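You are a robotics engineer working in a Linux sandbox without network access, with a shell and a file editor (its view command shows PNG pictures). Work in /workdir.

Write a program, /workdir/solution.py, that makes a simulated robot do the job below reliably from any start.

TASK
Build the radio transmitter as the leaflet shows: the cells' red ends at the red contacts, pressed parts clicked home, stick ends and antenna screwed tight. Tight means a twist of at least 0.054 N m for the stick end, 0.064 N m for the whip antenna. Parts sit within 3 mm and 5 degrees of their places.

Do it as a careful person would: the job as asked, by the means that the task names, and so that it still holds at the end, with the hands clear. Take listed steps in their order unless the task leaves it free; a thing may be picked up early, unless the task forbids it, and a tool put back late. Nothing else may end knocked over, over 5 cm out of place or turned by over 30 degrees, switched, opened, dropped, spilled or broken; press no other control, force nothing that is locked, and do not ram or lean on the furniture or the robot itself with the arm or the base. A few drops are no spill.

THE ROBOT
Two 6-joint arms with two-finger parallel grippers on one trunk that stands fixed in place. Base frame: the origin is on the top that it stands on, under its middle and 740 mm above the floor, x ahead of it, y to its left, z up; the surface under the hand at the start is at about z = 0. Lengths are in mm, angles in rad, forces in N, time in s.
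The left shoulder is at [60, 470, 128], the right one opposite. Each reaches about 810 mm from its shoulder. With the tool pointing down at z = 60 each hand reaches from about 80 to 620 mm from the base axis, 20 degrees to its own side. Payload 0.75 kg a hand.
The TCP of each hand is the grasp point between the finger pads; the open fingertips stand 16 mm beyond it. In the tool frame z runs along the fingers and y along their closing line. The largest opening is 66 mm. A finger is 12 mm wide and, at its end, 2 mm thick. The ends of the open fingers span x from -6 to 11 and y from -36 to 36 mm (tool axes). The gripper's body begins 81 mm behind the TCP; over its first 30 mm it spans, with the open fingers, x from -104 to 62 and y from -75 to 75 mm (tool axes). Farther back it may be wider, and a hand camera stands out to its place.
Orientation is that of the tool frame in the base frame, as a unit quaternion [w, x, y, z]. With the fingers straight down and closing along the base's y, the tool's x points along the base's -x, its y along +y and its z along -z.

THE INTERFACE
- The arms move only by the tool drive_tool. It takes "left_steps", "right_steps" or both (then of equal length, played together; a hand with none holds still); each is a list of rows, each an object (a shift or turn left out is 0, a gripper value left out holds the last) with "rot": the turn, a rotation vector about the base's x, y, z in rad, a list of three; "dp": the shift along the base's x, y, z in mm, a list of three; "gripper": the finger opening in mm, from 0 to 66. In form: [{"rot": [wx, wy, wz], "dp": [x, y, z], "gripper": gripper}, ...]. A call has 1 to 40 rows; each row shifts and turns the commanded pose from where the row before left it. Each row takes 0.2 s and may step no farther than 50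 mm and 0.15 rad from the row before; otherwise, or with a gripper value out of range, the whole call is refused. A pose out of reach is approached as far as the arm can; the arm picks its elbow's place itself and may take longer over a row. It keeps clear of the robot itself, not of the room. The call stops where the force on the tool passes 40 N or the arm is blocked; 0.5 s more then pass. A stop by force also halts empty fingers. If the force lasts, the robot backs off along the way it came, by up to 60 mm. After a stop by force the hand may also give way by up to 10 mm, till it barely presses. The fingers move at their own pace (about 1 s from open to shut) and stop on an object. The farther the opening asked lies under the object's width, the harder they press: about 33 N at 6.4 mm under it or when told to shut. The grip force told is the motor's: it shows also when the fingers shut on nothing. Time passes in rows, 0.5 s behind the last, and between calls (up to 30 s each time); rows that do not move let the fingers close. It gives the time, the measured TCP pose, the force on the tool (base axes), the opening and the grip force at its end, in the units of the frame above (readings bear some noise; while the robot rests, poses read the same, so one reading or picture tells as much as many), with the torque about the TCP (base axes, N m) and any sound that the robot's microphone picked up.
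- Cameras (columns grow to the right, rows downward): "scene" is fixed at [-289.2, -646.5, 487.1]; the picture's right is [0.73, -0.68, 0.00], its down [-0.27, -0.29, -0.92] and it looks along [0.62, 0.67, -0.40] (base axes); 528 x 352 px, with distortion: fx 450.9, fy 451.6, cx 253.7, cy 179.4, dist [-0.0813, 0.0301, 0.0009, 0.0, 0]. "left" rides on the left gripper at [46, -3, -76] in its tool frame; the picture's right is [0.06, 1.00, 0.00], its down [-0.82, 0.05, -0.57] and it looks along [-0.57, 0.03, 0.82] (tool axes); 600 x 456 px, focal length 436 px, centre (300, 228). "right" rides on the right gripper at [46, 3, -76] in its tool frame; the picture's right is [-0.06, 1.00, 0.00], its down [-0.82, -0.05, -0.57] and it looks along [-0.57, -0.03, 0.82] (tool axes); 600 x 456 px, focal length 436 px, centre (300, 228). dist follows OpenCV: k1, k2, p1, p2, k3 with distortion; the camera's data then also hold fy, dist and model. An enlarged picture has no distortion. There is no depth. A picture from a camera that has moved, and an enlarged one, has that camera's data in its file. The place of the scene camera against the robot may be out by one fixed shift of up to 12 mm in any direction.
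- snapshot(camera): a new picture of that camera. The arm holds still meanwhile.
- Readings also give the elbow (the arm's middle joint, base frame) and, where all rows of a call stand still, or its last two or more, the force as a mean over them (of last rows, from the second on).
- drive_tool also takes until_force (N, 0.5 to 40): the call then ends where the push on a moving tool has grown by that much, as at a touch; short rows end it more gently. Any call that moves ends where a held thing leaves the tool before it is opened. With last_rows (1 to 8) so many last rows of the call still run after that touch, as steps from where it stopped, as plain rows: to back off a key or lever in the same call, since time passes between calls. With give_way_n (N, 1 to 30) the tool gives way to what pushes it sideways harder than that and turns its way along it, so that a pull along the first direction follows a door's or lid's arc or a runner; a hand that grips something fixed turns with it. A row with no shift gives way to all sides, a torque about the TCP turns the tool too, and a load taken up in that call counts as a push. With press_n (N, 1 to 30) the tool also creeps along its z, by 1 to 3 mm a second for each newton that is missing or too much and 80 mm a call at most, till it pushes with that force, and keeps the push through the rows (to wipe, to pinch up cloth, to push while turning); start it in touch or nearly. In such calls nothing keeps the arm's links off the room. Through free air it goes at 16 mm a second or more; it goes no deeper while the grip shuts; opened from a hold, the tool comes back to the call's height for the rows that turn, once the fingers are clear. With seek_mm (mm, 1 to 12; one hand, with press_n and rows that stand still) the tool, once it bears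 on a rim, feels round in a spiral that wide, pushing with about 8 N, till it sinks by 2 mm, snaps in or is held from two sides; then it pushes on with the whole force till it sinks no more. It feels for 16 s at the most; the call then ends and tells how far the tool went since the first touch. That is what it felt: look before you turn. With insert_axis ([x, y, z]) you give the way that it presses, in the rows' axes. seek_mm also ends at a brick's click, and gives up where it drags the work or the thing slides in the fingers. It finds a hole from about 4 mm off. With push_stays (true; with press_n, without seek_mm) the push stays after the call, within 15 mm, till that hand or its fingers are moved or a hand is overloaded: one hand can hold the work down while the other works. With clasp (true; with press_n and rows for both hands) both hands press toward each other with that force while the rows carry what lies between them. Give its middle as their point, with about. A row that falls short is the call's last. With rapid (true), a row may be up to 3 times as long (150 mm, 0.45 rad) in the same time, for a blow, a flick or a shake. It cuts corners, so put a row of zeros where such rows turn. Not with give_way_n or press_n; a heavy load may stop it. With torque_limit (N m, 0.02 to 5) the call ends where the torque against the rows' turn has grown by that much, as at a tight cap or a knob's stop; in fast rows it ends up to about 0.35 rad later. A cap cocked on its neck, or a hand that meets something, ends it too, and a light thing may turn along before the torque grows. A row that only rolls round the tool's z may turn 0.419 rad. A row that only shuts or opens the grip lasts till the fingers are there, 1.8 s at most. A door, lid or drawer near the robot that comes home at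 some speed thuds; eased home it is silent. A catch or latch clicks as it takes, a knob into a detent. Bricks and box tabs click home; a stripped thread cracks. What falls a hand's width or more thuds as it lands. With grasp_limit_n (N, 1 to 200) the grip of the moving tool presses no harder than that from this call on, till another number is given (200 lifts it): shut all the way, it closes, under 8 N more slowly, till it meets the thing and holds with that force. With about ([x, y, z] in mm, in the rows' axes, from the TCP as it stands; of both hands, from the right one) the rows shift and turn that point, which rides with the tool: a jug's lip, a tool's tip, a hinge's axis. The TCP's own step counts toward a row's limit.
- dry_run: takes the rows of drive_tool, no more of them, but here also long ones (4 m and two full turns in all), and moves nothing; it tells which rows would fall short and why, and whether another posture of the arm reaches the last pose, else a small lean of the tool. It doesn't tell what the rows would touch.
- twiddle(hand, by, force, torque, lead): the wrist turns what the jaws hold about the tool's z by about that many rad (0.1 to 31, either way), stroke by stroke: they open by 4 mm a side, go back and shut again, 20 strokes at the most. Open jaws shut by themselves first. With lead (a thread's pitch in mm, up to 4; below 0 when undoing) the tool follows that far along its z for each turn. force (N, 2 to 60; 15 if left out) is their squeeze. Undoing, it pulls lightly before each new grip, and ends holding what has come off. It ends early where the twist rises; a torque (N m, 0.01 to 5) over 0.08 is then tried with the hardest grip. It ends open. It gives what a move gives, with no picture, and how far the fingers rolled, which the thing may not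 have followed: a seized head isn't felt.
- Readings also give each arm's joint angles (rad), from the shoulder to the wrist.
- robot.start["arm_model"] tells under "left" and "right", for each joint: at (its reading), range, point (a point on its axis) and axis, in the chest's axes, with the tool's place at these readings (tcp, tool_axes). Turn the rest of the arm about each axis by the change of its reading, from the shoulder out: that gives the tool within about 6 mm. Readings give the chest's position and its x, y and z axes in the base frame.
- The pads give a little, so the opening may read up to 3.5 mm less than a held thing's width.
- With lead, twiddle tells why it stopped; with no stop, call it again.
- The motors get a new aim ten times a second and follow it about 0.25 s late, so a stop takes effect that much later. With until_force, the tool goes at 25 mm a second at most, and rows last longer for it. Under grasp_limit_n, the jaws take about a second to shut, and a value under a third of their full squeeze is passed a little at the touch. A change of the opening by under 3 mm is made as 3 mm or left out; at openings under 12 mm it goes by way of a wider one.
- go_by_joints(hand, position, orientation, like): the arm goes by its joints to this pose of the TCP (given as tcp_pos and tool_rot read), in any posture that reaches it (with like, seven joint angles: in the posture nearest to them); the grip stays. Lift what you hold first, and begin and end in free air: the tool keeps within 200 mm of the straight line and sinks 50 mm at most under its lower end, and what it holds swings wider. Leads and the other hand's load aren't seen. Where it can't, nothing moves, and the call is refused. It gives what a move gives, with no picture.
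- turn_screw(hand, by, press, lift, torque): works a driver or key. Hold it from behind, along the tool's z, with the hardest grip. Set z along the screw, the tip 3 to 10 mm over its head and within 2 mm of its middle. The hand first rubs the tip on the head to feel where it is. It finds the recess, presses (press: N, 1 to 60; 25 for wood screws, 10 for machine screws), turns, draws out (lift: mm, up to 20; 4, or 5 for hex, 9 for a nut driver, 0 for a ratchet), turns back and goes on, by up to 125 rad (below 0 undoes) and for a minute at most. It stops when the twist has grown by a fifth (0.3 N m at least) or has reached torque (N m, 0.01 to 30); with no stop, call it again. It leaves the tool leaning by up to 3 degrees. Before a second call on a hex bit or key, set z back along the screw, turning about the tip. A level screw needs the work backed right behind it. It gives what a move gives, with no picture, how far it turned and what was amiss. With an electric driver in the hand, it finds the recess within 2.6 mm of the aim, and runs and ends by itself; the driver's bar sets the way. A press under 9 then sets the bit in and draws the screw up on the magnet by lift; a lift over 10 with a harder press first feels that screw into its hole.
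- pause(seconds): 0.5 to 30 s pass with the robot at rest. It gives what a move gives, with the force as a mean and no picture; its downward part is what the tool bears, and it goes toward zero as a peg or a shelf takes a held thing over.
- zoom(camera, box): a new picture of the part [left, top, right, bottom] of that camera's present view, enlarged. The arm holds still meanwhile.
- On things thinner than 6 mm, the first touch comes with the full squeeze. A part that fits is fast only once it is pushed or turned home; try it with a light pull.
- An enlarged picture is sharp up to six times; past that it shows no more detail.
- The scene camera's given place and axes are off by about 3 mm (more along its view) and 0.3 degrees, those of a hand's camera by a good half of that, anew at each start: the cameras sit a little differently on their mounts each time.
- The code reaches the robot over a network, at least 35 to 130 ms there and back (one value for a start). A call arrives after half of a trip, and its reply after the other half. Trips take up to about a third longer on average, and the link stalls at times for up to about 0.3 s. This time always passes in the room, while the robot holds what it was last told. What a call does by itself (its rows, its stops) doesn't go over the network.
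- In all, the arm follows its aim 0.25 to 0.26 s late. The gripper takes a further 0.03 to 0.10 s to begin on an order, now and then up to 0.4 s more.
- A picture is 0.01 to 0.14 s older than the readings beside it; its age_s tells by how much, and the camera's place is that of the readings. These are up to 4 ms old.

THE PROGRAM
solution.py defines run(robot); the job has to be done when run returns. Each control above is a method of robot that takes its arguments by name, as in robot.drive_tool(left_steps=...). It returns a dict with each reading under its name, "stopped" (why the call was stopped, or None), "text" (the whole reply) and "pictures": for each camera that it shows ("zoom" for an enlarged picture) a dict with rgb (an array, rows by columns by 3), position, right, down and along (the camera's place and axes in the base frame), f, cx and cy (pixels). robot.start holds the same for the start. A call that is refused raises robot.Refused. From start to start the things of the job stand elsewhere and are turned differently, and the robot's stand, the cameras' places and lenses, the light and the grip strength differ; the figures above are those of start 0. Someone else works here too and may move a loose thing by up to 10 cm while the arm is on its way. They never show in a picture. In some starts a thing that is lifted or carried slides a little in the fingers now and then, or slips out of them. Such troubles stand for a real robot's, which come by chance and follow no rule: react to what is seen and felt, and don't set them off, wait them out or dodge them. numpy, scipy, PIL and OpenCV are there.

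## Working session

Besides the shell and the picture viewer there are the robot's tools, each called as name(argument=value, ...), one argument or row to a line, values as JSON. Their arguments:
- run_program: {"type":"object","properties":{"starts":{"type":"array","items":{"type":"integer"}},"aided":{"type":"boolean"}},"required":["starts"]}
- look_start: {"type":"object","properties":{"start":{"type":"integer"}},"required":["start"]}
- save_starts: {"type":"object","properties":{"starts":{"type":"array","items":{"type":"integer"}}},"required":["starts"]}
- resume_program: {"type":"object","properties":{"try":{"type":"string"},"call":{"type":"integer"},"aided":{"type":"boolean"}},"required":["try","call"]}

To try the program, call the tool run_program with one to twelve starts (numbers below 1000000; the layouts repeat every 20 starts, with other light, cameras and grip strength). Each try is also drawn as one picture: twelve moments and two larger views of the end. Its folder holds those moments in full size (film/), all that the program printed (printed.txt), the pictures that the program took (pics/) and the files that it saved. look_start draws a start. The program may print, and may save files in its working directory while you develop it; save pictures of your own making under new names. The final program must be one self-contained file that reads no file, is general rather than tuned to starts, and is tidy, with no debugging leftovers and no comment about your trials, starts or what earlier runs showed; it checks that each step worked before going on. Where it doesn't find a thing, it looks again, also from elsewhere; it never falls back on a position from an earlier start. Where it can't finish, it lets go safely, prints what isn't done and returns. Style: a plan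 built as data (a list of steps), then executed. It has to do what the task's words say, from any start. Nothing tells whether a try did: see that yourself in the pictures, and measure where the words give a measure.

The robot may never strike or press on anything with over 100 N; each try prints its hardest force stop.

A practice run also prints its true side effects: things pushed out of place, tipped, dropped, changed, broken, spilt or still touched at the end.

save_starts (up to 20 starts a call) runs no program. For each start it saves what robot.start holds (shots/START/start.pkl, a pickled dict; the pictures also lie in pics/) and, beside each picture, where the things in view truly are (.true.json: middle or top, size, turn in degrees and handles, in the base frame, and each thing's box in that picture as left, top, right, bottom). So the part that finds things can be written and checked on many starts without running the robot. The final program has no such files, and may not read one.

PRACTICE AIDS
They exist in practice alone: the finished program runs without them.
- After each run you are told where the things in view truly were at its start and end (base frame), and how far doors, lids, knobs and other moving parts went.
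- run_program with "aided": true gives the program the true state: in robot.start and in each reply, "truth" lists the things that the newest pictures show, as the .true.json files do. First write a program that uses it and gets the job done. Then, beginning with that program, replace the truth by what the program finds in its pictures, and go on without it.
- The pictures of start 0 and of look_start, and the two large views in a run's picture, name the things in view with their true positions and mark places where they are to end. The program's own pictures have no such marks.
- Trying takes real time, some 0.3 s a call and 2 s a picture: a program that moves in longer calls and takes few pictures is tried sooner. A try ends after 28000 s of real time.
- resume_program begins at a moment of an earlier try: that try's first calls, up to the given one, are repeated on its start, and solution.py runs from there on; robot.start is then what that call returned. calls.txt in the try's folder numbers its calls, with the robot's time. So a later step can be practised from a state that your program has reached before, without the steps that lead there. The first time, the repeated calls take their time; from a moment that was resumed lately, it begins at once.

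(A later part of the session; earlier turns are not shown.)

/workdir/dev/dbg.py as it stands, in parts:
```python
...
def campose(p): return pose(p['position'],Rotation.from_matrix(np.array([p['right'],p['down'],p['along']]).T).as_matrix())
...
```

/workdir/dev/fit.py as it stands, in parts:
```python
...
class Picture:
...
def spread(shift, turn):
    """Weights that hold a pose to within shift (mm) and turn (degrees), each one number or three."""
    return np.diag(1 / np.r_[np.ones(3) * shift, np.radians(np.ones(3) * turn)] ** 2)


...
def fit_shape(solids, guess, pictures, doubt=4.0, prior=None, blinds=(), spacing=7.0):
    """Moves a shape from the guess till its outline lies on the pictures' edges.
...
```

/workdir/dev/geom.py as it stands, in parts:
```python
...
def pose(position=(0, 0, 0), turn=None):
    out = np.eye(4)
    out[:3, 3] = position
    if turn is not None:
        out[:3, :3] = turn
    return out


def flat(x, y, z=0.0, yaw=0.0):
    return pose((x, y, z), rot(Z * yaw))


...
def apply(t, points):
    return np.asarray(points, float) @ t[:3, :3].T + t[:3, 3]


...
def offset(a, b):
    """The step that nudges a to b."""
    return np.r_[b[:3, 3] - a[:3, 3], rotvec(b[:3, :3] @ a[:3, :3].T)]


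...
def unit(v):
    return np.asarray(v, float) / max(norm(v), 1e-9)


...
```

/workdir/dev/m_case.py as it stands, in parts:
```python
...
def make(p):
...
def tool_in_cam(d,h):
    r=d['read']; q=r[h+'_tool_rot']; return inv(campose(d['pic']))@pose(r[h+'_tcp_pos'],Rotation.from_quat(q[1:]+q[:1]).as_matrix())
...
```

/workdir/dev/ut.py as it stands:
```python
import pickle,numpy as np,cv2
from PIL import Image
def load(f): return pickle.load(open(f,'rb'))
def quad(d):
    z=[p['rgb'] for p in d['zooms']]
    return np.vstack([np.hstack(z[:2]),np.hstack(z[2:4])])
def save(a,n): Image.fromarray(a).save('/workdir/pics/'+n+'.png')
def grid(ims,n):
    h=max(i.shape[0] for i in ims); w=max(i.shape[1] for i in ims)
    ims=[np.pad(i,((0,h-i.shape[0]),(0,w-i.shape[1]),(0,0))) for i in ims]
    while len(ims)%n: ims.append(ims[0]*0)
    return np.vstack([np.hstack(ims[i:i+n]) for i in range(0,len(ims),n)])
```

run_program(
  starts=[0,1,8],
  aided=true,
)

```text
start 0: the program ran to its end; ended at 192 s after 241 calls; force stops 0; side effects: none; picture: runs/006_start0/film.png
truly, at the start (base frame, mm): transmitter case middle [273.0, 32.0, 22.0], turned 84.0 degrees; red gimbal middle [395.0, -198.0, 28.0], turned -90.0 degrees; blue gimbal middle [318.0, -327.0, 28.0], turned 140.0 degrees; face plate middle [303.0, 302.0, 19.0], turned -74.0 degrees; screen middle [181.0, 314.0, 12.0], turned -74.0 degrees; radio module middle [225.0, 193.0, 14.0], turned 120.0 degrees; stick end middle [325.0, -185.0, 16.0], turned -90.0 degrees; trim knob middle [238.0, -260.0, 13.0], turned 175.0 degrees; round cell middle [169.0, -178.0, 9.0], turned 76.0 degrees; stick end middle [341.0, -229.0, 12.0], turned -171.0 degrees; trim knob middle [433.0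, -356.0, 13.0], turned -27.0 degrees; round cell middle [166.0, -311.0, 9.0], turned -83.0 degrees; whip antenna middle [395.0, -344.0, 40.0], turned -90.0 degrees; transmitter leaflet middle [562.0, -17.0, 133.0], turned -90.0 degrees; gimbal tray middle [325.0, -263.0, 8.0], turned -90.0 degrees; face plate tray middle [268.0, 292.0, 7.0], turned -74.0 degrees
truly, at the end (base frame, mm): transmitter case middle [273.0, 32.0, 22.0], turned 84.0 degrees; blue gimbal middle [318.0, -327.0, 28.0], turned 140.0 degrees; face plate middle [303.0, 302.0, 19.0], turned -74.0 degrees; screen middle [181.0, 314.0, 12.0], turned -74.0 degrees; radio module middle [225.0, 193.0, 14.0], turned 120.0 degrees; stick end middle [325.0, -185.0, 16.0], turned -90.0 degrees; trim knob middle [238.0, -260.0, 13.0], turned 175.0 degrees; round cell middle [169.0, -178.0, 9.0], turned 76.0 degrees; trim knob middle [433.0, -356.0, 13.0], turned -27.0 degrees; round cell middle [166.0, -311.0, 9.0], turned -83.0 degrees; whip antenna middle [395.0, -344.0, 40.0], turned -90.0 degrees; face plate tray middle [268.0, 292.0, 7.0], turned -74.0 degrees; gimbal tray middle [325.0, -263.0, 8.0], turned -90.0 degrees; transmitter leaflet middle [562.0, -17.0, 133.0], turned -90.0 degrees
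1.9, 88.4] [-0.5, -1.2, 0.4] 95.6
right aim [261.3   4.4  95. ] [259.3, 0.5, 87.8]
[0, 0, 0] [259.4, 0.7, 87.8] [-3.7, -8.1, -0.3] 168.9
[0, 0, 0] [259.5, 0.8, 87.8] [-3.4, -7.2, -0.1] 169.8
[np.float64(1.0), np.float64(0.0), np.float64(0.0)] [259.5, 1.0, 87.7] [-4.8, -9.6, 0.2] 170.8
[np.float64(1.0), np.float64(0.0), np.float64(0.0)] [260.1, 0.8, 87.6] [-3.4, -7.4, 0.8] 171.7
[np.float64(1.0), np.float64(0.0), np.float64(0.0)] [260.7, 0.5, 87.5] [-3.5, -7.5, -0.4] 172.6
[np.float64(1.0), np.float64(0.0), np.float64(0.0)] [260.8, 0.6, 87.4] [-3.2, -7.5, 0.2] 173.5
[np.float64(-1.0), np.float64(-0.0), np.float64(-0.0)] [261.0, 0.9, 87.2] [-3.5, -9.0, -0.7] 174.4
[np.float64(-1.0), np.float64(-0.0), np.float64(-0.0)] [261.1, 1.0, 87.2] [-3.2, -7.5, 0.0] 175.3
[np.float64(-1.0), np.float64(-0.0), np.float64(-0.0)] [261.4, 1.3, 87.4] [-3.6, -7.4, 0.7] 176.3
[np.float64(-1.0), np.float64(-0.0), np.float64(-0.0)] [261.4, 1.4, 87.4] [-2.6, -5.7, -0.3] 177.2
[np.float64(0.0), np.float64(1.0), np.float64(0.0)] [261.2, 1.6, 87.4] [-4.6, -8.8, -1.5] 178.1
[np.float64(0.0), np.float64(1.0), np.float64(0.0)] [261.3, 2.6, 88.0] [-3.5, -10.2, -0.7] 179.0
[np.float64(0.0), np.float64(1.0), np.float64(0.0)] [261.8, 3.5, 87.6] [-4.9, -9.2, -1.0] 179.9
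[np.float64(0.0), np.float64(1.0), np.float64(0.0)] [261.6, 3.6, 87.9] [-4.1, -9.9, -1.3] 180.8
[np.float64(-0.0), np.float64(-1.0), np.float64(-0.0)] [261.4, 3.8, 87.7] [-4.2, -9.3, -2.1] 181.8
[np.float64(-0.0), np.float64(-1.0), np.float64(-0.0)] [261.4, 3.8, 87.7] [-0.2, -0.7, 1.5] 182.7
[np.float64(-0.0), np.float64(-1.0), np.float64(-0.0)] [261.0, 3.3, 86.3] [2.4, 5.2, 1.2] 183.6
[np.float64(-0.0), np.float64(-1.0), np.float64(-0.0)] [260.6, 2.6, 84.7] [3.4, 6.2, 1.8] 184.5
[np.float64(0.0), np.float64(0.0), np.float64(1.0)] [260.6, 2.5, 84.6] [1.5, 5.7, 1.4] 185.4
[np.float64(0.0), np.float64(0.0), np.float64(1.0)] [260.6, 2.5, 84.6] [1.5, 3.1, -0.3] 186.3
[np.float64(0.0), np.float64(0.0), np.float64(1.0)] [260.5, 2.2, 84.6] [0.1, 1.9, -0.4] 187.2
[np.float64(0.0), np.float64(0.0), np.float64(1.0)] [260.3, 1.7, 84.4] [1.0, 0.3, -1.5] 188.2
[np.float64(-0.0), np.float64(-0.0), np.float64(-1.0)] [260.3, 1.8, 84.5] [0.8, 0.3, -1.2] 189.1
[np.float64(-0.0), np.float64(-0.0), np.float64(-1.0)] [260.3, 1.8, 84.6] [0.6, 1.5, 0.0] 190.0
[np.float64(-0.0), np.float64(-0.0), np.float64(-1.0)] [260.4, 1.9, 84.6] [1.3, 3.3, 0.2] 190.9
[np.float64(-0.0), np.float64(-0.0), np.float64(-1.0)] [260.3, 2.1, 83.8] [2.7, 6.3, 1.6] 191.9

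start 1: the program ran to its end; ended at 199 s after 253 calls; force stops 0; side effects: none; picture: runs/006_start1/film.png
truly, at the start (base frame, mm): transmitter case middle [235.0, -2.0, 22.0], turned -127.0 degrees; red gimbal middle [364.0, -188.0, 28.0], turned -91.0 degrees; blue gimbal middle [362.0, -268.0, 28.0], turned -91.0 degrees; face plate middle [300.0, 261.0, 19.0], turned -85.0 degrees; screen middle [183.0, 295.0, 12.0], turned -85.0 degrees; radio module middle [206.0, 189.0, 14.0], turned -130.0 degrees; stick end middle [294.0, -174.0, 16.0], turned -91.0 degrees; trim knob middle [275.0, -312.0, 13.0], turned -26.0 degrees; round cell middle [191.0, -277.0, 15.0], turned -80.0 degrees; stick end middle [262.0, -207.0, 12.0], turned 73.0 degrees; trim knob middle [431.0, -348.0, 8.0], turned 24.0 degrees; round cell middle [208.0, -353.0, 18.0], turned 31.0 degrees; whip antenna middle [361.0, -334.0, 40.0], turned -91.0 degrees; gimbal tray middle [292.0, -252.0, 8.0], turned -91.0 degrees; transmitter leaflet middle [537.0, -95.0, 133.0], turned -88.0 degrees; face plate tray middle [265.0, 257.0, 7.0], turned -85.0 degrees
truly, at the end (base frame, mm): transmitter case middle [235.0, -2.0, 22.0], turned -127.0 degrees; red gimbal middle [364.0, -188.0, 28.0], turned -91.0 degrees; blue gimbal middle [362.0, -268.0, 28.0], turned -91.0 degrees; face plate middle [300.0, 261.0, 19.0], turned -85.0 degrees; screen middle [183.0, 295.0, 12.0], turned -85.0 degrees; radio module middle [206.0, 189.0, 14.0], turned -130.0 degrees; stick end middle [294.0, -174.0, 16.0], turned -91.0 degrees; trim knob middle [275.0, -312.0, 13.0], turned -26.0 degrees; round cell middle [191.0, -277.0, 15.0], turned -80.0 degrees; stick end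 middle [262.0, -207.0, 12.0], turned 73.0 degrees; trim knob middle [431.0, -348.0, 8.0], turned 24.0 degrees; round cell middle [208.0, -353.0, 18.0], turned 31.0 degrees; whip antenna middle [361.0, -334.0, 40.0], turned -91.0 degrees; gimbal tray middle [292.0, -252.0, 8.0], turned -91.0 degrees; face plate tray middle [265.0, 257.0, 7.0], turned -85.0 degrees; transmitter leaflet middle [537.0, -95.0, 133.0], turned -88.0 degrees
 -30.1  95. ] [221.5, -34.5, 88.9]
[0, 0, 0] [221.9, -33.9, 88.7] [-2.8, -6.0, 0.8] 174.2
[0, 0, 0] [222.0, -33.8, 88.7] [-2.2, -6.3, 0.1] 175.2
[np.float64(1.0), np.float64(0.0), np.float64(0.0)] [223.2, -33.9, 88.7] [-2.0, -6.0, 0.2] 176.2
[np.float64(1.0), np.float64(0.0), np.float64(0.0)] [223.3, -33.2, 88.2] [-2.8, -7.2, -1.3] 177.1
[np.float64(1.0), np.float64(0.0), np.float64(0.0)] [224.6, -33.5, 88.4] [-2.8, -6.7, -0.7] 178.1
[np.float64(1.0), np.float64(0.0), np.float64(0.0)] [225.6, -33.8, 88.4] [-3.1, -7.6, -0.7] 179.0
[np.float64(-1.0), np.float64(-0.0), np.float64(-0.0)] [225.7, -33.7, 88.4] [-2.8, -7.2, -0.7] 180.0
[np.float64(-1.0), np.float64(-0.0), np.float64(-0.0)] [225.7, -33.6, 88.5] [-2.3, -5.3, -1.0] 180.9
[np.float64(-1.0), np.float64(-0.0), np.float64(-0.0)] [225.7, -33.4, 88.5] [-0.7, -3.9, 0.6] 182.1
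[np.float64(-1.0), np.float64(-0.0), np.float64(-0.0)] [224.7, -32.7, 88.5] [1.2, 0.2, 0.8] 183.0
[np.float64(0.0), np.float64(1.0), np.float64(0.0)] [224.7, -32.7, 88.4] [-1.8, -4.7, 0.7] 183.9
[np.float64(0.0), np.float64(1.0), np.float64(0.0)] [224.7, -32.6, 88.4] [-1.7, -5.6, 0.4] 184.9
[np.float64(0.0), np.float64(1.0), np.float64(0.0)] [224.9, -31.3, 88.5] [-2.4, -8.7, -1.9] 185.9
[np.float64(0.0), np.float64(1.0), np.float64(0.0)] [224.9, -31.0, 88.2] [-2.2, -7.9, -0.4] 186.8
[np.float64(-0.0), np.float64(-1.0), np.float64(-0.0)] [224.9, -30.4, 87.5] [-0.8, -2.9, 0.1] 187.8
[np.float64(-0.0), np.float64(-1.0), np.float64(-0.0)] [224.9, -30.4, 87.5] [1.1, 2.6, 1.6] 188.9
[np.float64(-0.0), np.float64(-1.0), np.float64(-0.0)] [224.8, -31.3, 86.4] [1.7, 3.1, 1.2] 189.9
[np.float64(-0.0), np.float64(-1.0), np.float64(-0.0)] [223.9, -32.2, 85.5] [2.4, 6.2, -0.1] 190.8
[np.float64(0.0), np.float64(0.0), np.float64(1.0)] [223.8, -32.4, 85.4] [0.2, 0.1, -1.1] 191.8
[np.float64(0.0), np.float64(0.0), np.float64(1.0)] [223.7, -32.7, 85.5] [0.5, -0.5, -1.8] 192.8
[np.float64(0.0), np.float64(0.0), np.float64(1.0)] [223.9, -33.1, 85.4] [0.2, 0.3, -1.7] 193.7
[np.float64(0.0), np.float64(0.0), np.float64(1.0)] [223.8, -33.1, 85.6] [0.4, 1.2, -2.2] 194.7
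[np.float64(-0.0), np.float64(-0.0), np.float64(-1.0)] [223.8, -33.0, 85.8] [0.2, 0.5, -1.8] 195.7
[np.float64(-0.0), np.float64(-0.0), np.float64(-1.0)] [223.8, -33.0, 85.9] [1.6, 5.3, -0.7] 196.7
[np.float64(-0.0), np.float64(-0.0), np.float64(-1.0)] [223.9, -32.7, 85.9] [1.9, 5.7, 0.4] 197.7
[np.float64(-0.0), np.float64(-0.0), np.float64(-1.0)] [223.9, -32.2, 85.8] [2.5, 4.6, 1.5] 198.7

start 8: the program ran to its end; ended at 180 s after 244 calls; force stops 0; side effects: none; picture: runs/006_start8/film.png
truly, at the start (base frame, mm): transmitter case middle [265.0, 18.0, 22.0], turned -73.0 degrees; red gimbal middle [370.0, -179.0, 28.0], turned -90.0 degrees; blue gimbal middle [377.0, -250.0, 28.0], turned -139.0 degrees; face plate middle [352.0, 331.0, 20.0], turned 161.0 degrees; screen middle [198.0, 319.0, 12.0], turned -115.0 degrees; radio module middle [217.0, 202.0, 14.0], turned 55.0 degrees; stick end middle [228.0, -118.0, 6.0], turned 97.0 degrees; trim knob middle [203.0, -157.0, 13.0], turned 13.0 degrees; round cell middle [227.0, -193.0, 19.0], turned -90.0 degrees; stick end middle [258.0, -231.0, 12.0], turned -120.0 degrees; trim knob middle [270.0, -187.0, 13.0], turned 10.0 degrees; round cell middle [108.0, -267.0, 9.0], turned 90.0 degrees; whip antenna middle [370.0, -325.0, 40.0], turned -90.0 degrees; gimbal tray middle [300.0, -245.0, 8.0], turned -90.0 degrees; transmitter leaflet middle [549.0, -79.0, 133.0], turned -90.0 degrees; face plate tray middle [285.0, 278.0, 7.0], turned -98.0 degrees
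truly, at the end (base frame, mm): transmitter case middle [265.0, 18.0, 22.0], turned -73.0 degrees; red gimbal middle [370.0, -179.0, 28.0], turned -90.0 degrees; face plate middle [352.0, 331.0, 20.0], turned 161.0 degrees; screen middle [198.0, 319.0, 12.0], turned -115.0 degrees; radio module middle [217.0, 202.0, 14.0], turned 55.0 degrees; stick end middle [228.0, -118.0, 6.0], turned 97.0 degrees; trim knob middle [203.0, -157.0, 13.0], turned 13.0 degrees; round cell middle [227.0, -193.0, 19.0], turned -90.0 degrees; stick end middle [258.0, -231.0, 12.0], turned -120.0 degrees; trim knob middle [270.0, -187.0, 13.0], turned 10.0 degrees; round cell middle [108.0, -267.0, 9.0], turned 90.0 degrees; whip antenna middle [370.0, -325.0, 40.0], turned -90.0 degrees; gimbal tray middle [300.0, -245.0, 8.0], turned -90.0 degrees; face plate tray middle [285.0, 278.0, 7.0], turned -98.0 degrees; transmitter leaflet middle [549.0, -79.0, 133.0], turned -90.0 degrees
 -9.7  95. ] [251.4, -14.4, 88.2]
[0, 0, 0] [252.2, -12.8, 88.2] [-2.0, -3.9, 0.6] 160.1
[0, 0, 0] [252.3, -12.8, 88.2] [-1.0, -3.7, 0.9] 160.8
[np.float64(1.0), np.float64(0.0), np.float64(0.0)] [252.3, -12.7, 88.2] [-3.9, -6.4, 0.4] 161.6
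[np.float64(1.0), np.float64(0.0), np.float64(0.0)] [252.6, -12.3, 88.2] [-3.0, -8.0, -0.8] 162.4
[np.float64(1.0), np.float64(0.0), np.float64(0.0)] [253.9, -12.6, 88.1] [-4.4, -8.6, -0.4] 163.2
[np.float64(1.0), np.float64(0.0), np.float64(0.0)] [255.0, -12.5, 87.9] [-3.4, -8.6, -1.8] 164.0
[np.float64(-1.0), np.float64(-0.0), np.float64(-0.0)] [255.2, -12.4, 87.9] [-0.6, -4.3, -0.5] 164.8
[np.float64(-1.0), np.float64(-0.0), np.float64(-0.0)] [255.2, -12.4, 87.9] [-3.0, -6.5, 0.3] 165.6
[np.float64(-1.0), np.float64(-0.0), np.float64(-0.0)] [254.5, -12.0, 87.9] [-0.8, -2.4, 0.5] 166.4
[np.float64(-1.0), np.float64(-0.0), np.float64(-0.0)] [253.5, -11.4, 87.8] [2.2, 1.5, 2.0] 167.2
[np.float64(0.0), np.float64(1.0), np.float64(0.0)] [253.5, -11.4, 87.7] [-1.2, -1.0, 1.1] 168.0
[np.float64(0.0), np.float64(1.0), np.float64(0.0)] [253.3, -11.2, 87.7] [-4.0, -8.5, -1.1] 168.8
[np.float64(0.0), np.float64(1.0), np.float64(0.0)] [253.6, -10.3, 87.4] [-3.4, -9.5, -1.8] 169.6
[np.float64(0.0), np.float64(1.0), np.float64(0.0)] [253.4, -9.9, 87.2] [-3.0, -10.1, -2.0] 170.4
[np.float64(-0.0), np.float64(-1.0), np.float64(-0.0)] [253.5, -9.8, 87.2] [-3.0, -9.2, 0.2] 171.2
[np.float64(-0.0), np.float64(-1.0), np.float64(-0.0)] [253.4, -9.8, 87.2] [-0.1, -3.0, 0.6] 171.9
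[np.float64(-0.0), np.float64(-1.0), np.float64(-0.0)] [253.5, -10.1, 86.7] [2.0, 4.4, 1.5] 172.7
[np.float64(-0.0), np.float64(-1.0), np.float64(-0.0)] [253.0, -11.1, 85.3] [2.2, 5.5, 1.4] 173.5
[np.float64(0.0), np.float64(0.0), np.float64(1.0)] [252.6, -11.7, 84.4] [1.6, 2.4, 1.0] 174.3
[np.float64(0.0), np.float64(0.0), np.float64(1.0)] [252.6, -11.8, 84.4] [-0.2, 2.3, -1.4] 175.1
[np.float64(0.0), np.float64(0.0), np.float64(1.0)] [252.4, -12.2, 84.5] [0.9, 1.0, -1.7] 175.9
[np.float64(0.0), np.float64(0.0), np.float64(1.0)] [252.2, -12.8, 84.5] [-1.4, -3.4, -1.7] 176.7
[np.float64(-0.0), np.float64(-0.0), np.float64(-1.0)] [252.2, -12.7, 84.7] [-0.2, 1.4, -1.1] 177.5
[np.float64(-0.0), np.float64(-0.0), np.float64(-1.0)] [252.2, -12.6, 84.8] [0.5, 2.4, -0.4] 178.3
[np.float64(-0.0), np.float64(-0.0), np.float64(-1.0)] [252.4, -12.1, 85.0] [1.6, 3.0, 0.6] 179.1
[np.float64(-0.0), np.float64(-0.0), np.float64(-1.0)] [252.6, -11.7, 85.0] [1.2, 1.8, 1.2] 179.8
```

```bash
cd /workdir; ls runs; cat runs/006*/printed.txt
```

```text
002_start1
003_start0
004_start0
005_start0
006_start0
006_start1
006_start8
left aim [259.9  59.   95. ] [260.0, 60.7, 90.4]
[0, 0, 0] [259.9, 60.7, 90.2] [0.6, -2.1, 2.7] 72.6
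[0, 0, 0] [259.9, 60.8, 90.0] [0.6, -1.4, 2.3] 73.5
[np.float64(1.0), np.float64(0.0), np.float64(0.0)] [259.8, 60.9, 89.9] [-1.4, 0.8, 0.7] 74.4
[np.float64(1.0), np.float64(0.0), np.float64(0.0)] [260.0, 60.8, 89.9] [-1.9, 2.7, 1.0] 75.4
[np.float64(1.0), np.float64(0.0), np.float64(0.0)] [260.3, 61.3, 89.7] [-3.6, 6.0, 0.6] 76.3
[np.float64(1.0), np.float64(0.0), np.float64(0.0)] [260.5, 61.2, 89.7] [-2.8, 3.6, -0.1] 77.4
[np.float64(-1.0), np.float64(-0.0), np.float64(-0.0)] [260.7, 61.3, 89.7] [-1.4, 2.6, 0.4] 78.3
[np.float64(-1.0), np.float64(-0.0), np.float64(-0.0)] [260.7, 61.2, 89.7] [-2.0, 4.0, 0.1] 79.2
[np.float64(-1.0), np.float64(-0.0), np.float64(-0.0)] [260.4, 61.0, 89.6] [-0.9, 1.8, 0.5] 80.1
[np.float64(-1.0), np.float64(-0.0), np.float64(-0.0)] [260.0, 60.5, 89.3] [2.2, -3.5, 2.4] 81.0
[np.float64(0.0), np.float64(1.0), np.float64(0.0)] [259.9, 60.6, 89.2] [1.0, -2.7, 2.1] 82.0
[np.float64(0.0), np.float64(1.0), np.float64(0.0)] [259.5, 61.5, 88.1] [2.1, -4.1, 2.0] 82.9
[np.float64(0.0), np.float64(1.0), np.float64(0.0)] [258.5, 63.2, 85.8] [3.8, -6.3, 1.5] 83.8
[np.float64(0.0), np.float64(1.0), np.float64(0.0)] [258.6, 64.0, 84.8] [2.2, -6.3, 1.2] 84.7
[np.float64(-0.0), np.float64(-1.0), np.float64(-0.0)] [258.5, 64.3, 84.3] [-0.2, -2.1, -0.5] 85.6
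[np.float64(-0.0), np.float64(-1.0), np.float64(-0.0)] [258.5, 64.2, 84.4] [-1.7, 3.5, -1.8] 86.5
[np.float64(-0.0), np.float64(-1.0), np.float64(-0.0)] [258.5, 64.1, 84.5] [-2.1, 3.8, -1.6] 87.4
[np.float64(-0.0), np.float64(-1.0), np.float64(-0.0)] [259.4, 62.7, 86.0] [-2.1, 5.7, -1.7] 88.3
[np.float64(0.0), np.float64(0.0), np.float64(1.0)] [259.1, 62.6, 86.5] [-2.3, 4.1, -2.0] 89.2
[np.float64(0.0), np.float64(0.0), np.float64(1.0)] [259.3, 62.3, 87.8] [-2.8, 5.9, -1.5] 90.1
[np.float64(0.0), np.float64(0.0), np.float64(1.0)] [259.1, 62.5, 87.9] [-0.9, 4.1, -1.4] 91.1
[np.float64(0.0), np.float64(0.0), np.float64(1.0)] [258.8, 62.9, 88.0] [-0.5, 3.7, -1.3] 92.0
[np.float64(-0.0), np.float64(-0.0), np.float64(-1.0)] [258.8, 62.8, 88.1] [-2.0, 3.8, -1.3] 92.9
[np.float64(-0.0), np.float64(-0.0), np.float64(-1.0)] [258.7, 62.6, 88.2] [-0.9, 1.6, -0.3] 93.8
[np.float64(-0.0), np.float64(-0.0), np.float64(-1.0)] [258.9, 62.3, 88.4] [0.5, -0.9, 0.5] 94.7
[np.float64(-0.0), np.float64(-0.0), np.float64(-1.0)] [259.1, 61.9, 88.4] [-0.5, -1.2, 0.4] 95.6
right aim [261.3   4.4  95. ] [259.3, 0.5, 87.8]
[0, 0, 0] [259.4, 0.7, 87.8] [-3.7, -8.1, -0.3] 168.9
[0, 0, 0] [259.5, 0.8, 87.8] [-3.4, -7.2, -0.1] 169.8
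[np.float64(1.0), np.float64(0.0), np.float64(0.0)] [259.5, 1.0, 87.7] [-4.8, -9.6, 0.2] 170.8
[np.float64(1.0), np.float64(0.0), np.float64(0.0)] [260.1, 0.8, 87.6] [-3.4, -7.4, 0.8] 171.7
[np.float64(1.0), np.float64(0.0), np.float64(0.0)] [260.7, 0.5, 87.5] [-3.5, -7.5, -0.4] 172.6
[np.float64(1.0), np.float64(0.0), np.float64(0.0)] [260.8, 0.6, 87.4] [-3.2, -7.5, 0.2] 173.5
[np.float64(-1.0), np.float64(-0.0), np.float64(-0.0)] [261.0, 0.9, 87.2] [-3.5, -9.0, -0.7] 174.4
[np.float64(-1.0), np.float64(-0.0), np.float64(-0.0)] [261.1, 1.0, 87.2] [-3.2, -7.5, 0.0] 175.3
[np.float64(-1.0), np.float64(-0.0), np.float64(-0.0)] [261.4, 1.3, 87.4] [-3.6, -7.4, 0.7] 176.3
[np.float64(-1.0), np.float64(-0.0), np.float64(-0.0)] [261.4, 1.4, 87.4] [-2.6, -5.7, -0.3] 177.2
[np.float64(0.0), np.float64(1.0), np.float64(0.0)] [261.2, 1.6, 87.4] [-4.6, -8.8, -1.5] 178.1
[np.float64(0.0), np.float64(1.0), np.float64(0.0)] [261.3, 2.6, 88.0] [-3.5, -10.2, -0.7] 179.0
[np.float64(0.0), np.float64(1.0), np.float64(0.0)] [261.8, 3.5, 87.6] [-4.9, -9.2, -1.0] 179.9
[np.float64(0.0), np.float64(1.0), np.float64(0.0)] [261.6, 3.6, 87.9] [-4.1, -9.9, -1.3] 180.8
[np.float64(-0.0), np.float64(-1.0), np.float64(-0.0)] [261.4, 3.8, 87.7] [-4.2, -9.3, -2.1] 181.8
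[np.float64(-0.0), np.float64(-1.0), np.float64(-0.0)] [261.4, 3.8, 87.7] [-0.2, -0.7, 1.5] 182.7
[np.float64(-0.0), np.float64(-1.0), np.float64(-0.0)] [261.0, 3.3, 86.3] [2.4, 5.2, 1.2] 183.6
[np.float64(-0.0), np.float64(-1.0), np.float64(-0.0)] [260.6, 2.6, 84.7] [3.4, 6.2, 1.8] 184.5
[np.float64(0.0), np.float64(0.0), np.float64(1.0)] [260.6, 2.5, 84.6] [1.5, 5.7, 1.4] 185.4
[np.float64(0.0), np.float64(0.0), np.float64(1.0)] [260.6, 2.5, 84.6] [1.5, 3.1, -0.3] 186.3
[np.float64(0.0), np.float64(0.0), np.float64(1.0)] [260.5, 2.2, 84.6] [0.1, 1.9, -0.4] 187.2
[np.float64(0.0), np.float64(0.0), np.float64(1.0)] [260.3, 1.7, 84.4] [1.0, 0.3, -1.5] 188.2
[np.float64(-0.0), np.float64(-0.0), np.float64(-1.0)] [260.3, 1.8, 84.5] [0.8, 0.3, -1.2] 189.1
[np.float64(-0.0), np.float64(-0.0), np.float64(-1.0)] [260.3, 1.8, 84.6] [0.6, 1.5, 0.0] 190.0
[np.float64(-0.0), np.float64(-0.0), np.float64(-1.0)] [260.4, 1.9, 84.6] [1.3, 3.3, 0.2] 190.9
[np.float64(-0.0), np.float64(-0.0), np.float64(-1.0)] [260.3, 2.1, 83.8] [2.7, 6.3, 1.6] 191.9
left aim [224.6  26.1  95. ] [224.7, 27.7, 92.4]
[0, 0, 0] [224.6, 27.6, 92.1] [0.1, 0.6, 3.7] 73.8
[0, 0, 0] [224.5, 27.7, 91.9] [-0.3, 0.1, 2.2] 74.8
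[np.float64(1.0), np.float64(0.0), np.float64(0.0)] [224.4, 28.1, 91.0] [0.5, -0.9, 2.7] 75.9
[np.float64(1.0), np.float64(0.0), np.float64(0.0)] [224.4, 28.1, 90.5] [-1.2, 4.1, 1.8] 76.9
[np.float64(1.0), np.float64(0.0), np.float64(0.0)] [224.5, 28.1, 90.4] [-1.3, 1.5, 2.1] 77.8
[np.float64(1.0), np.float64(0.0), np.float64(0.0)] [225.5, 28.5, 90.2] [-1.5, 5.6, 1.0] 78.8
[np.float64(-1.0), np.float64(-0.0), np.float64(-0.0)] [225.5, 28.5, 89.9] [-3.3, 5.8, 0.0] 79.7
[np.float64(-1.0), np.float64(-0.0), np.float64(-0.0)] [225.6, 28.4, 89.8] [-1.1, 3.3, 1.4] 80.7
[np.float64(-1.0), np.float64(-0.0), np.float64(-0.0)] [225.6, 28.5, 89.7] [-0.4, -0.5, 2.1] 81.7
[np.float64(-1.0), np.float64(-0.0), np.float64(-0.0)] [225.2, 28.3, 89.5] [-0.5, 1.5, 1.0] 82.6
[np.float64(0.0), np.float64(1.0), np.float64(0.0)] [225.2, 28.5, 89.1] [1.4, -1.8, 3.0] 83.6
[np.float64(0.0), np.float64(1.0), np.float64(0.0)] [224.6, 29.9, 86.5] [1.5, -5.1, 0.8] 84.6
[np.float64(0.0), np.float64(1.0), np.float64(0.0)] [224.2, 31.2, 85.3] [2.2, -6.4, 1.2] 85.5
[np.float64(0.0), np.float64(1.0), np.float64(0.0)] [223.8, 32.2, 83.4] [2.8, -7.7, 1.0] 86.5
[np.float64(-0.0), np.float64(-1.0), np.float64(-0.0)] [223.7, 32.3, 83.3] [1.1, -5.0, 0.3] 87.5
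[np.float64(-0.0), np.float64(-1.0), np.float64(-0.0)] [223.7, 32.3, 83.4] [-1.1, 2.6, -1.5] 88.4
[np.float64(-0.0), np.float64(-1.0), np.float64(-0.0)] [224.0, 31.6, 84.4] [-1.6, 5.0, -1.7] 89.4
[np.float64(-0.0), np.float64(-1.0), np.float64(-0.0)] [224.1, 31.1, 84.9] [-1.5, 5.8, -2.0] 90.3
[np.float64(0.0), np.float64(0.0), np.float64(1.0)] [224.5, 29.9, 86.4] [-3.0, 6.1, -2.0] 91.3
[np.float64(0.0), np.float64(0.0), np.float64(1.0)] [224.5, 30.0, 86.6] [-1.7, 5.7, -2.4] 92.3
[np.float64(0.0), np.float64(0.0), np.float64(1.0)] [224.3, 30.3, 87.1] [-1.4, 5.4, -2.2] 93.2
[np.float64(0.0), np.float64(0.0), np.float64(1.0)] [224.2, 30.4, 87.3] [-1.5, 4.1, -2.0] 94.2
[np.float64(-0.0), np.float64(-0.0), np.float64(-1.0)] [224.2, 30.3, 87.5] [-1.7, 5.4, -2.7] 95.1
[np.float64(-0.0), np.float64(-0.0), np.float64(-1.0)] [224.2, 30.2, 87.6] [-0.7, 1.7, -0.9] 96.1
[np.float64(-0.0), np.float64(-0.0), np.float64(-1.0)] [224.2, 30.1, 87.6] [-0.1, 0.8, 0.3] 97.0
[np.float64(-0.0), np.float64(-0.0), np.float64(-1.0)] [224.2, 29.7, 87.5] [-0.1, 0.3, 0.4] 98.0
right aim [224.5 -30.1  95. ] [221.5, -34.5, 88.9]
[0, 0, 0] [221.9, -33.9, 88.7] [-2.8, -6.0, 0.8] 174.2
[0, 0, 0] [222.0, -33.8, 88.7] [-2.2, -6.3, 0.1] 175.2
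[np.float64(1.0), np.float64(0.0), np.float64(0.0)] [223.2, -33.9, 88.7] [-2.0, -6.0, 0.2] 176.2
[np.float64(1.0), np.float64(0.0), np.float64(0.0)] [223.3, -33.2, 88.2] [-2.8, -7.2, -1.3] 177.1
[np.float64(1.0), np.float64(0.0), np.float64(0.0)] [224.6, -33.5, 88.4] [-2.8, -6.7, -0.7] 178.1
[np.float64(1.0), np.float64(0.0), np.float64(0.0)] [225.6, -33.8, 88.4] [-3.1, -7.6, -0.7] 179.0
[np.float64(-1.0), np.float64(-0.0), np.float64(-0.0)] [225.7, -33.7, 88.4] [-2.8, -7.2, -0.7] 180.0
[np.float64(-1.0), np.float64(-0.0), np.float64(-0.0)] [225.7, -33.6, 88.5] [-2.3, -5.3, -1.0] 180.9
[np.float64(-1.0), np.float64(-0.0), np.float64(-0.0)] [225.7, -33.4, 88.5] [-0.7, -3.9, 0.6] 182.1
[np.float64(-1.0), np.float64(-0.0), np.float64(-0.0)] [224.7, -32.7, 88.5] [1.2, 0.2, 0.8] 183.0
[np.float64(0.0), np.float64(1.0), np.float64(0.0)] [224.7, -32.7, 88.4] [-1.8, -4.7, 0.7] 183.9
[np.float64(0.0), np.float64(1.0), np.float64(0.0)] [224.7, -32.6, 88.4] [-1.7, -5.6, 0.4] 184.9
[np.float64(0.0), np.float64(1.0), np.float64(0.0)] [224.9, -31.3, 88.5] [-2.4, -8.7, -1.9] 185.9
[np.float64(0.0), np.float64(1.0), np.float64(0.0)] [224.9, -31.0, 88.2] [-2.2, -7.9, -0.4] 186.8
[np.float64(-0.0), np.float64(-1.0), np.float64(-0.0)] [224.9, -30.4, 87.5] [-0.8, -2.9, 0.1] 187.8
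[np.float64(-0.0), np.float64(-1.0), np.float64(-0.0)] [224.9, -30.4, 87.5] [1.1, 2.6, 1.6] 188.9
[np.float64(-0.0), np.float64(-1.0), np.float64(-0.0)] [224.8, -31.3, 86.4] [1.7, 3.1, 1.2] 189.9
[np.float64(-0.0), np.float64(-1.0), np.float64(-0.0)] [223.9, -32.2, 85.5] [2.4, 6.2, -0.1] 190.8
[np.float64(0.0), np.float64(0.0), np.float64(1.0)] [223.8, -32.4, 85.4] [0.2, 0.1, -1.1] 191.8
[np.float64(0.0), np.float64(0.0), np.float64(1.0)] [223.7, -32.7, 85.5] [0.5, -0.5, -1.8] 192.8
[np.float64(0.0), np.float64(0.0), np.float64(1.0)] [223.9, -33.1, 85.4] [0.2, 0.3, -1.7] 193.7
[np.float64(0.0), np.float64(0.0), np.float64(1.0)] [223.8, -33.1, 85.6] [0.4, 1.2, -2.2] 194.7
[np.float64(-0.0), np.float64(-0.0), np.float64(-1.0)] [223.8, -33.0, 85.8] [0.2, 0.5, -1.8] 195.7
[np.float64(-0.0), np.float64(-0.0), np.float64(-1.0)] [223.8, -33.0, 85.9] [1.6, 5.3, -0.7] 196.7
[np.float64(-0.0), np.float64(-0.0), np.float64(-1.0)] [223.9, -32.7, 85.9] [1.9, 5.7, 0.4] 197.7
[np.float64(-0.0), np.float64(-0.0), np.float64(-1.0)] [223.9, -32.2, 85.8] [2.5, 4.6, 1.5] 198.7
left aim [252.6  45.3  95. ] [252.4, 47.7, 78.8]
[0, 0, 0] [252.4, 48.0, 78.6] [4.5, -10.4, -1.2] 70.3
[0, 0, 0] [252.4, 48.0, 78.7] [5.1, -10.1, -0.5] 71.1
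[np.float64(1.0), np.float64(0.0), np.float64(0.0)] [252.4, 48.0, 78.8] [3.4, -7.4, -1.8] 71.9
[np.float64(1.0), np.float64(0.0), np.float64(0.0)] [252.4, 48.0, 79.0] [2.3, -4.2, -2.9] 72.7
[np.float64(1.0), np.float64(0.0), np.float64(0.0)] [253.0, 48.4, 79.3] [0.1, -3.0, -3.9] 73.5
[np.float64(1.0), np.float64(0.0), np.float64(0.0)] [253.7, 48.6, 79.4] [1.2, -1.0, -2.7] 74.3
[np.float64(-1.0), np.float64(-0.0), np.float64(-0.0)] [253.7, 48.6, 79.6] [1.2, -3.2, -2.7] 75.1
[np.float64(-1.0), np.float64(-0.0), np.float64(-0.0)] [253.7, 48.6, 79.8] [1.4, -1.9, -2.4] 75.9
[np.float64(-1.0), np.float64(-0.0), np.float64(-0.0)] [253.8, 48.6, 79.9] [2.6, -6.5, -1.2] 76.7
[np.float64(-1.0), np.float64(-0.0), np.float64(-0.0)] [252.5, 47.9, 80.0] [3.7, -7.5, -0.7] 77.5
[np.float64(0.0), np.float64(1.0), np.float64(0.0)] [252.5, 48.0, 80.0] [4.1, -8.8, 0.4] 78.3
[np.float64(0.0), np.float64(1.0), np.float64(0.0)] [252.1, 49.8, 79.0] [5.1, -9.9, -1.5] 79.1
[np.float64(0.0), np.float64(1.0), np.float64(0.0)] [251.6, 50.2, 79.1] [5.2, -9.6, -1.3] 79.8
[np.float64(0.0), np.float64(1.0), np.float64(0.0)] [251.2, 51.3, 79.3] [4.0, -10.5, -0.9] 80.6
[np.float64(-0.0), np.float64(-1.0), np.float64(-0.0)] [251.2, 51.4, 79.4] [4.1, -7.7, -2.1] 81.4
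[np.float64(-0.0), np.float64(-1.0), np.float64(-0.0)] [251.2, 51.4, 79.6] [0.6, -2.7, -3.0] 82.2
[np.float64(-0.0), np.float64(-1.0), np.float64(-0.0)] [251.7, 50.4, 81.0] [-1.1, 2.1, -3.7] 83.0
[np.float64(-0.0), np.float64(-1.0), np.float64(-0.0)] [251.8, 50.3, 81.3] [0.2, 1.0, -2.3] 83.8
[np.float64(0.0), np.float64(0.0), np.float64(1.0)] [251.7, 50.2, 81.8] [-0.5, 3.2, -3.5] 84.6
[np.float64(0.0), np.float64(0.0), np.float64(1.0)] [251.7, 50.2, 82.3] [0.2, 2.0, -2.6] 85.4
[np.float64(0.0), np.float64(0.0), np.float64(1.0)] [251.7, 50.0, 83.3] [-1.0, 2.6, -3.4] 86.2
[np.float64(0.0), np.float64(0.0), np.float64(1.0)] [252.0, 49.4, 84.4] [-0.9, 2.0, -3.5] 87.0
[np.float64(-0.0), np.float64(-0.0), np.float64(-1.0)] [252.0, 49.2, 84.6] [-1.0, 2.0, -1.8] 87.8
[np.float64(-0.0), np.float64(-0.0), np.float64(-1.0)] [251.7, 49.0, 84.8] [1.6, -2.8, -0.2] 88.6
[np.float64(-0.0), np.float64(-0.0), np.float64(-1.0)] [251.8, 48.7, 84.8] [0.6, -1.2, 0.1] 89.4
[np.float64(-0.0), np.float64(-0.0), np.float64(-1.0)] [252.0, 48.3, 84.9] [0.7, -0.9, -0.1] 90.2
right aim [253.4  -9.7  95. ] [251.4, -14.4, 88.2]
[0, 0, 0] [252.2, -12.8, 88.2] [-2.0, -3.9, 0.6] 160.1
[0, 0, 0] [252.3, -12.8, 88.2] [-1.0, -3.7, 0.9] 160.8
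[np.float64(1.0), np.float64(0.0), np.float64(0.0)] [252.3, -12.7, 88.2] [-3.9, -6.4, 0.4] 161.6
[np.float64(1.0), np.float64(0.0), np.float64(0.0)] [252.6, -12.3, 88.2] [-3.0, -8.0, -0.8] 162.4
[np.float64(1.0), np.float64(0.0), np.float64(0.0)] [253.9, -12.6, 88.1] [-4.4, -8.6, -0.4] 163.2
[np.float64(1.0), np.float64(0.0), np.float64(0.0)] [255.0, -12.5, 87.9] [-3.4, -8.6, -1.8] 164.0
[np.float64(-1.0), np.float64(-0.0), np.float64(-0.0)] [255.2, -12.4, 87.9] [-0.6, -4.3, -0.5] 164.8
[np.float64(-1.0), np.float64(-0.0), np.float64(-0.0)] [255.2, -12.4, 87.9] [-3.0, -6.5, 0.3] 165.6
[np.float64(-1.0), np.float64(-0.0), np.float64(-0.0)] [254.5, -12.0, 87.9] [-0.8, -2.4, 0.5] 166.4
[np.float64(-1.0), np.float64(-0.0), np.float64(-0.0)] [253.5, -11.4, 87.8] [2.2, 1.5, 2.0] 167.2
[np.float64(0.0), np.float64(1.0), np.float64(0.0)] [253.5, -11.4, 87.7] [-1.2, -1.0, 1.1] 168.0
[np.float64(0.0), np.float64(1.0), np.float64(0.0)] [253.3, -11.2, 87.7] [-4.0, -8.5, -1.1] 168.8
[np.float64(0.0), np.float64(1.0), np.float64(0.0)] [253.6, -10.3, 87.4] [-3.4, -9.5, -1.8] 169.6
[np.float64(0.0), np.float64(1.0), np.float64(0.0)] [253.4, -9.9, 87.2] [-3.0, -10.1, -2.0] 170.4
[np.float64(-0.0), np.float64(-1.0), np.float64(-0.0)] [253.5, -9.8, 87.2] [-3.0, -9.2, 0.2] 171.2
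[np.float64(-0.0), np.float64(-1.0), np.float64(-0.0)] [253.4, -9.8, 87.2] [-0.1, -3.0, 0.6] 171.9
[np.float64(-0.0), np.float64(-1.0), np.float64(-0.0)] [253.5, -10.1, 86.7] [2.0, 4.4, 1.5] 172.7
[np.float64(-0.0), np.float64(-1.0), np.float64(-0.0)] [253.0, -11.1, 85.3] [2.2, 5.5, 1.4] 173.5
[np.float64(0.0), np.float64(0.0), np.float64(1.0)] [252.6, -11.7, 84.4] [1.6, 2.4, 1.0] 174.3
[np.float64(0.0), np.float64(0.0), np.float64(1.0)] [252.6, -11.8, 84.4] [-0.2, 2.3, -1.4] 175.1
[np.float64(0.0), np.float64(0.0), np.float64(1.0)] [252.4, -12.2, 84.5] [0.9, 1.0, -1.7] 175.9
[np.float64(0.0), np.float64(0.0), np.float64(1.0)] [252.2, -12.8, 84.5] [-1.4, -3.4, -1.7] 176.7
[np.float64(-0.0), np.float64(-0.0), np.float64(-1.0)] [252.2, -12.7, 84.7] [-0.2, 1.4, -1.1] 177.5
[np.float64(-0.0), np.float64(-0.0), np.float64(-1.0)] [252.2, -12.6, 84.8] [0.5, 2.4, -0.4] 178.3
[np.float64(-0.0), np.float64(-0.0), np.float64(-1.0)] [252.4, -12.1, 85.0] [1.6, 3.0, 0.6] 179.1
[np.float64(-0.0), np.float64(-0.0), np.float64(-1.0)] [252.6, -11.7, 85.0] [1.2, 1.8, 1.2] 179.8
```

```bash
cd /workdir/dev; cat > kin0.py <<'E'
from dbg import *
class Kin:
    def __init__(s,start,h):
        m=start['arm_model'][h]; J=[0,1,3,4,5,6]; s.J=J
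        s.q0=np.array(m['at'])[J]; s.pt=np.array(m['point'])[J]+[0,0,128]; s.ax=np.array([unit(a) for a in np.array(m['axis'])[J]])
        s.T0=pose(np.array(m['tcp'])+[0,0,128],Rotation.from_matrix(np.array(m['tool_axes']).T).as_matrix())
    def fk(s,q,full=False):
        T=np.eye(4); A=[];P=[]
        for a,p,d in zip(s.ax,s.pt,q-s.q0):
            A.append(T[:3,:3]@a);P.append(apply(T,p)); R=rot(a*d); T=T@pose(p-R@p,R)
        T=T@s.T0; A=np.array(A);P=np.array(P)
        return (T,np.c_[np.cross(A,T[:3,3]-P),A].T,A,P) if full else T
    def ik(s,T,q):
        q=q.copy()
        for i in range(8):
            t,J,_,_=s.fk(q,True); q+=np.linalg.solve(J,offset(t,T))
        return q
def rpose(r,h):
    q=r[h+'_tool_rot']; return pose(r[h+'_tcp_pos'],Rotation.from_quat(q[1:]+q[:1]).as_matrix())
E
cat > k1.py <<'E'
from m_case import *
from kin0 import *
import glob,sys
par,_=load('case_par2.pkl'); par['wt']=3; S=make(par); out={}
for run in sys.argv[1:]:
    st=load(f'../runs/{run}/start.pkl'); c=[t for t in st['truth'] if 'case' in t['name']][0]; Tc=flat(*c['centre'][:2],0,np.radians(c['yaw']))
    for h in('left','right'):
        L=[]
        for f in sorted(glob.glob(f'../runs/{run}/[ks]_{h}*.pkl')):
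            d=load(f); pic=Picture(d['pic']); bl=[(fing,tool_in_cam(d,h))]; g=inv(campose(d['pic']))@Tc
            best=None
            for k,dv in enumerate([(0,0),(.06,0),(-.06,0),(0,.06),(0,-.06),(.06,.06),(-.06,.06),(.06,-.06),(-.06,-.06)]):
                g2=pose((0,0,0),rot([*dv,0]))@g if not(k==0 and '/s_' in f and 's_' in L[-1][0][-14:]) else L[-1][2].at
                F=fit_shape(S[1:9],g2,[pic],12,blinds=bl,prior=(g2,spread(10,3)))
                if best is None or F.share>best.share: best=F
                if F.share>.7: break
            F=fit_shape(S,best.at,[pic],1.5,blinds=bl,spacing=3)
            L.append((f,d['read'],F,campose(d['pic']),k))
        print(run,h,np.round([l[2].share for l in L[:23]],2),[l[4] for l in L[:23]])
        out[run,h]=(st,Tc,L)
pickle.dump(out,open('k1.pkl','wb'))
E
time python3 k1.py 006_start0 006_start1 006_start8
```

```text
006_start0 left [0.71 0.84 0.81 0.86 0.78 0.74 0.79 0.86 0.82 0.69 0.76 0.84 0.85 0.79
 0.82 0.76 0.86 0.81 0.69 0.79 0.86 0.81 0.88] [0, 1, 0, 0, 0, 0, 0, 0, 0, 0, 2, 0, 0, 0, 0, 0, 1, 0, 0, 0, 0, 0, 0]
006_start0 right [0.81 0.81 0.82 0.89 0.77 0.9  0.84 0.94 0.82 0.74 0.8  0.72 0.8  0.91
 0.76 0.75 0.83 0.82 0.8  0.83 0.84 0.82 0.88] [0, 2, 4, 4, 1, 4, 0, 0, 2, 1, 0, 4, 2, 2, 1, 2, 0, 4, 4, 2, 4, 1, 0]
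006_start1 left [0.91 0.83 0.82 0.83 0.78 0.82 0.88 0.75 0.77 0.8  0.82 0.72 0.91 0.82
 0.83 0.74 0.73 0.85 0.82 0.76 0.76 0.76 0.88] [0, 0, 0, 0, 0, 0, 0, 0, 4, 0, 0, 0, 0, 0, 0, 0, 0, 0, 0, 0, 0, 0, 0]
006_start1 right [0.84 0.83 0.82 0.85 0.74 0.86 0.78 0.86 0.82 0.82 0.81 0.88 0.8  0.75
 0.83 0.73 0.83 0.82 0.84 0.8  0.83 0.84 0.82] [0, 0, 0, 0, 0, 0, 0, 0, 0, 0, 0, 0, 0, 0, 0, 0, 0, 0, 0, 0, 0, 0, 0]
006_start8 left [0.77 0.87 0.82 0.76 0.72 0.72 0.86 0.82 0.63 0.69 0.86 0.88 0.77 0.75
 0.73 0.83 0.72 0.74 0.89 0.67 0.88 0.75 0.86] [0, 0, 0, 0, 0, 4, 0, 0, 4, 1, 0, 0, 1, 0, 0, 0, 0, 0, 0, 0, 0, 0, 0]
006_start8 right [0.87 0.64 0.85 0.75 0.84 0.89 0.84 0.85 0.69 0.82 0.87 0.7  0.79 0.8
 0.78 0.85 0.85 0.92 0.78 0.69 0.84 0.78 0.84] [0, 0, 0, 0, 0, 0, 0, 0, 0, 0, 0, 0, 0, 0, 0, 0, 0, 0, 0, 0, 0, 0, 0]
real	0m15.288s
user	0m14.186s
sys	0m1.127s
```

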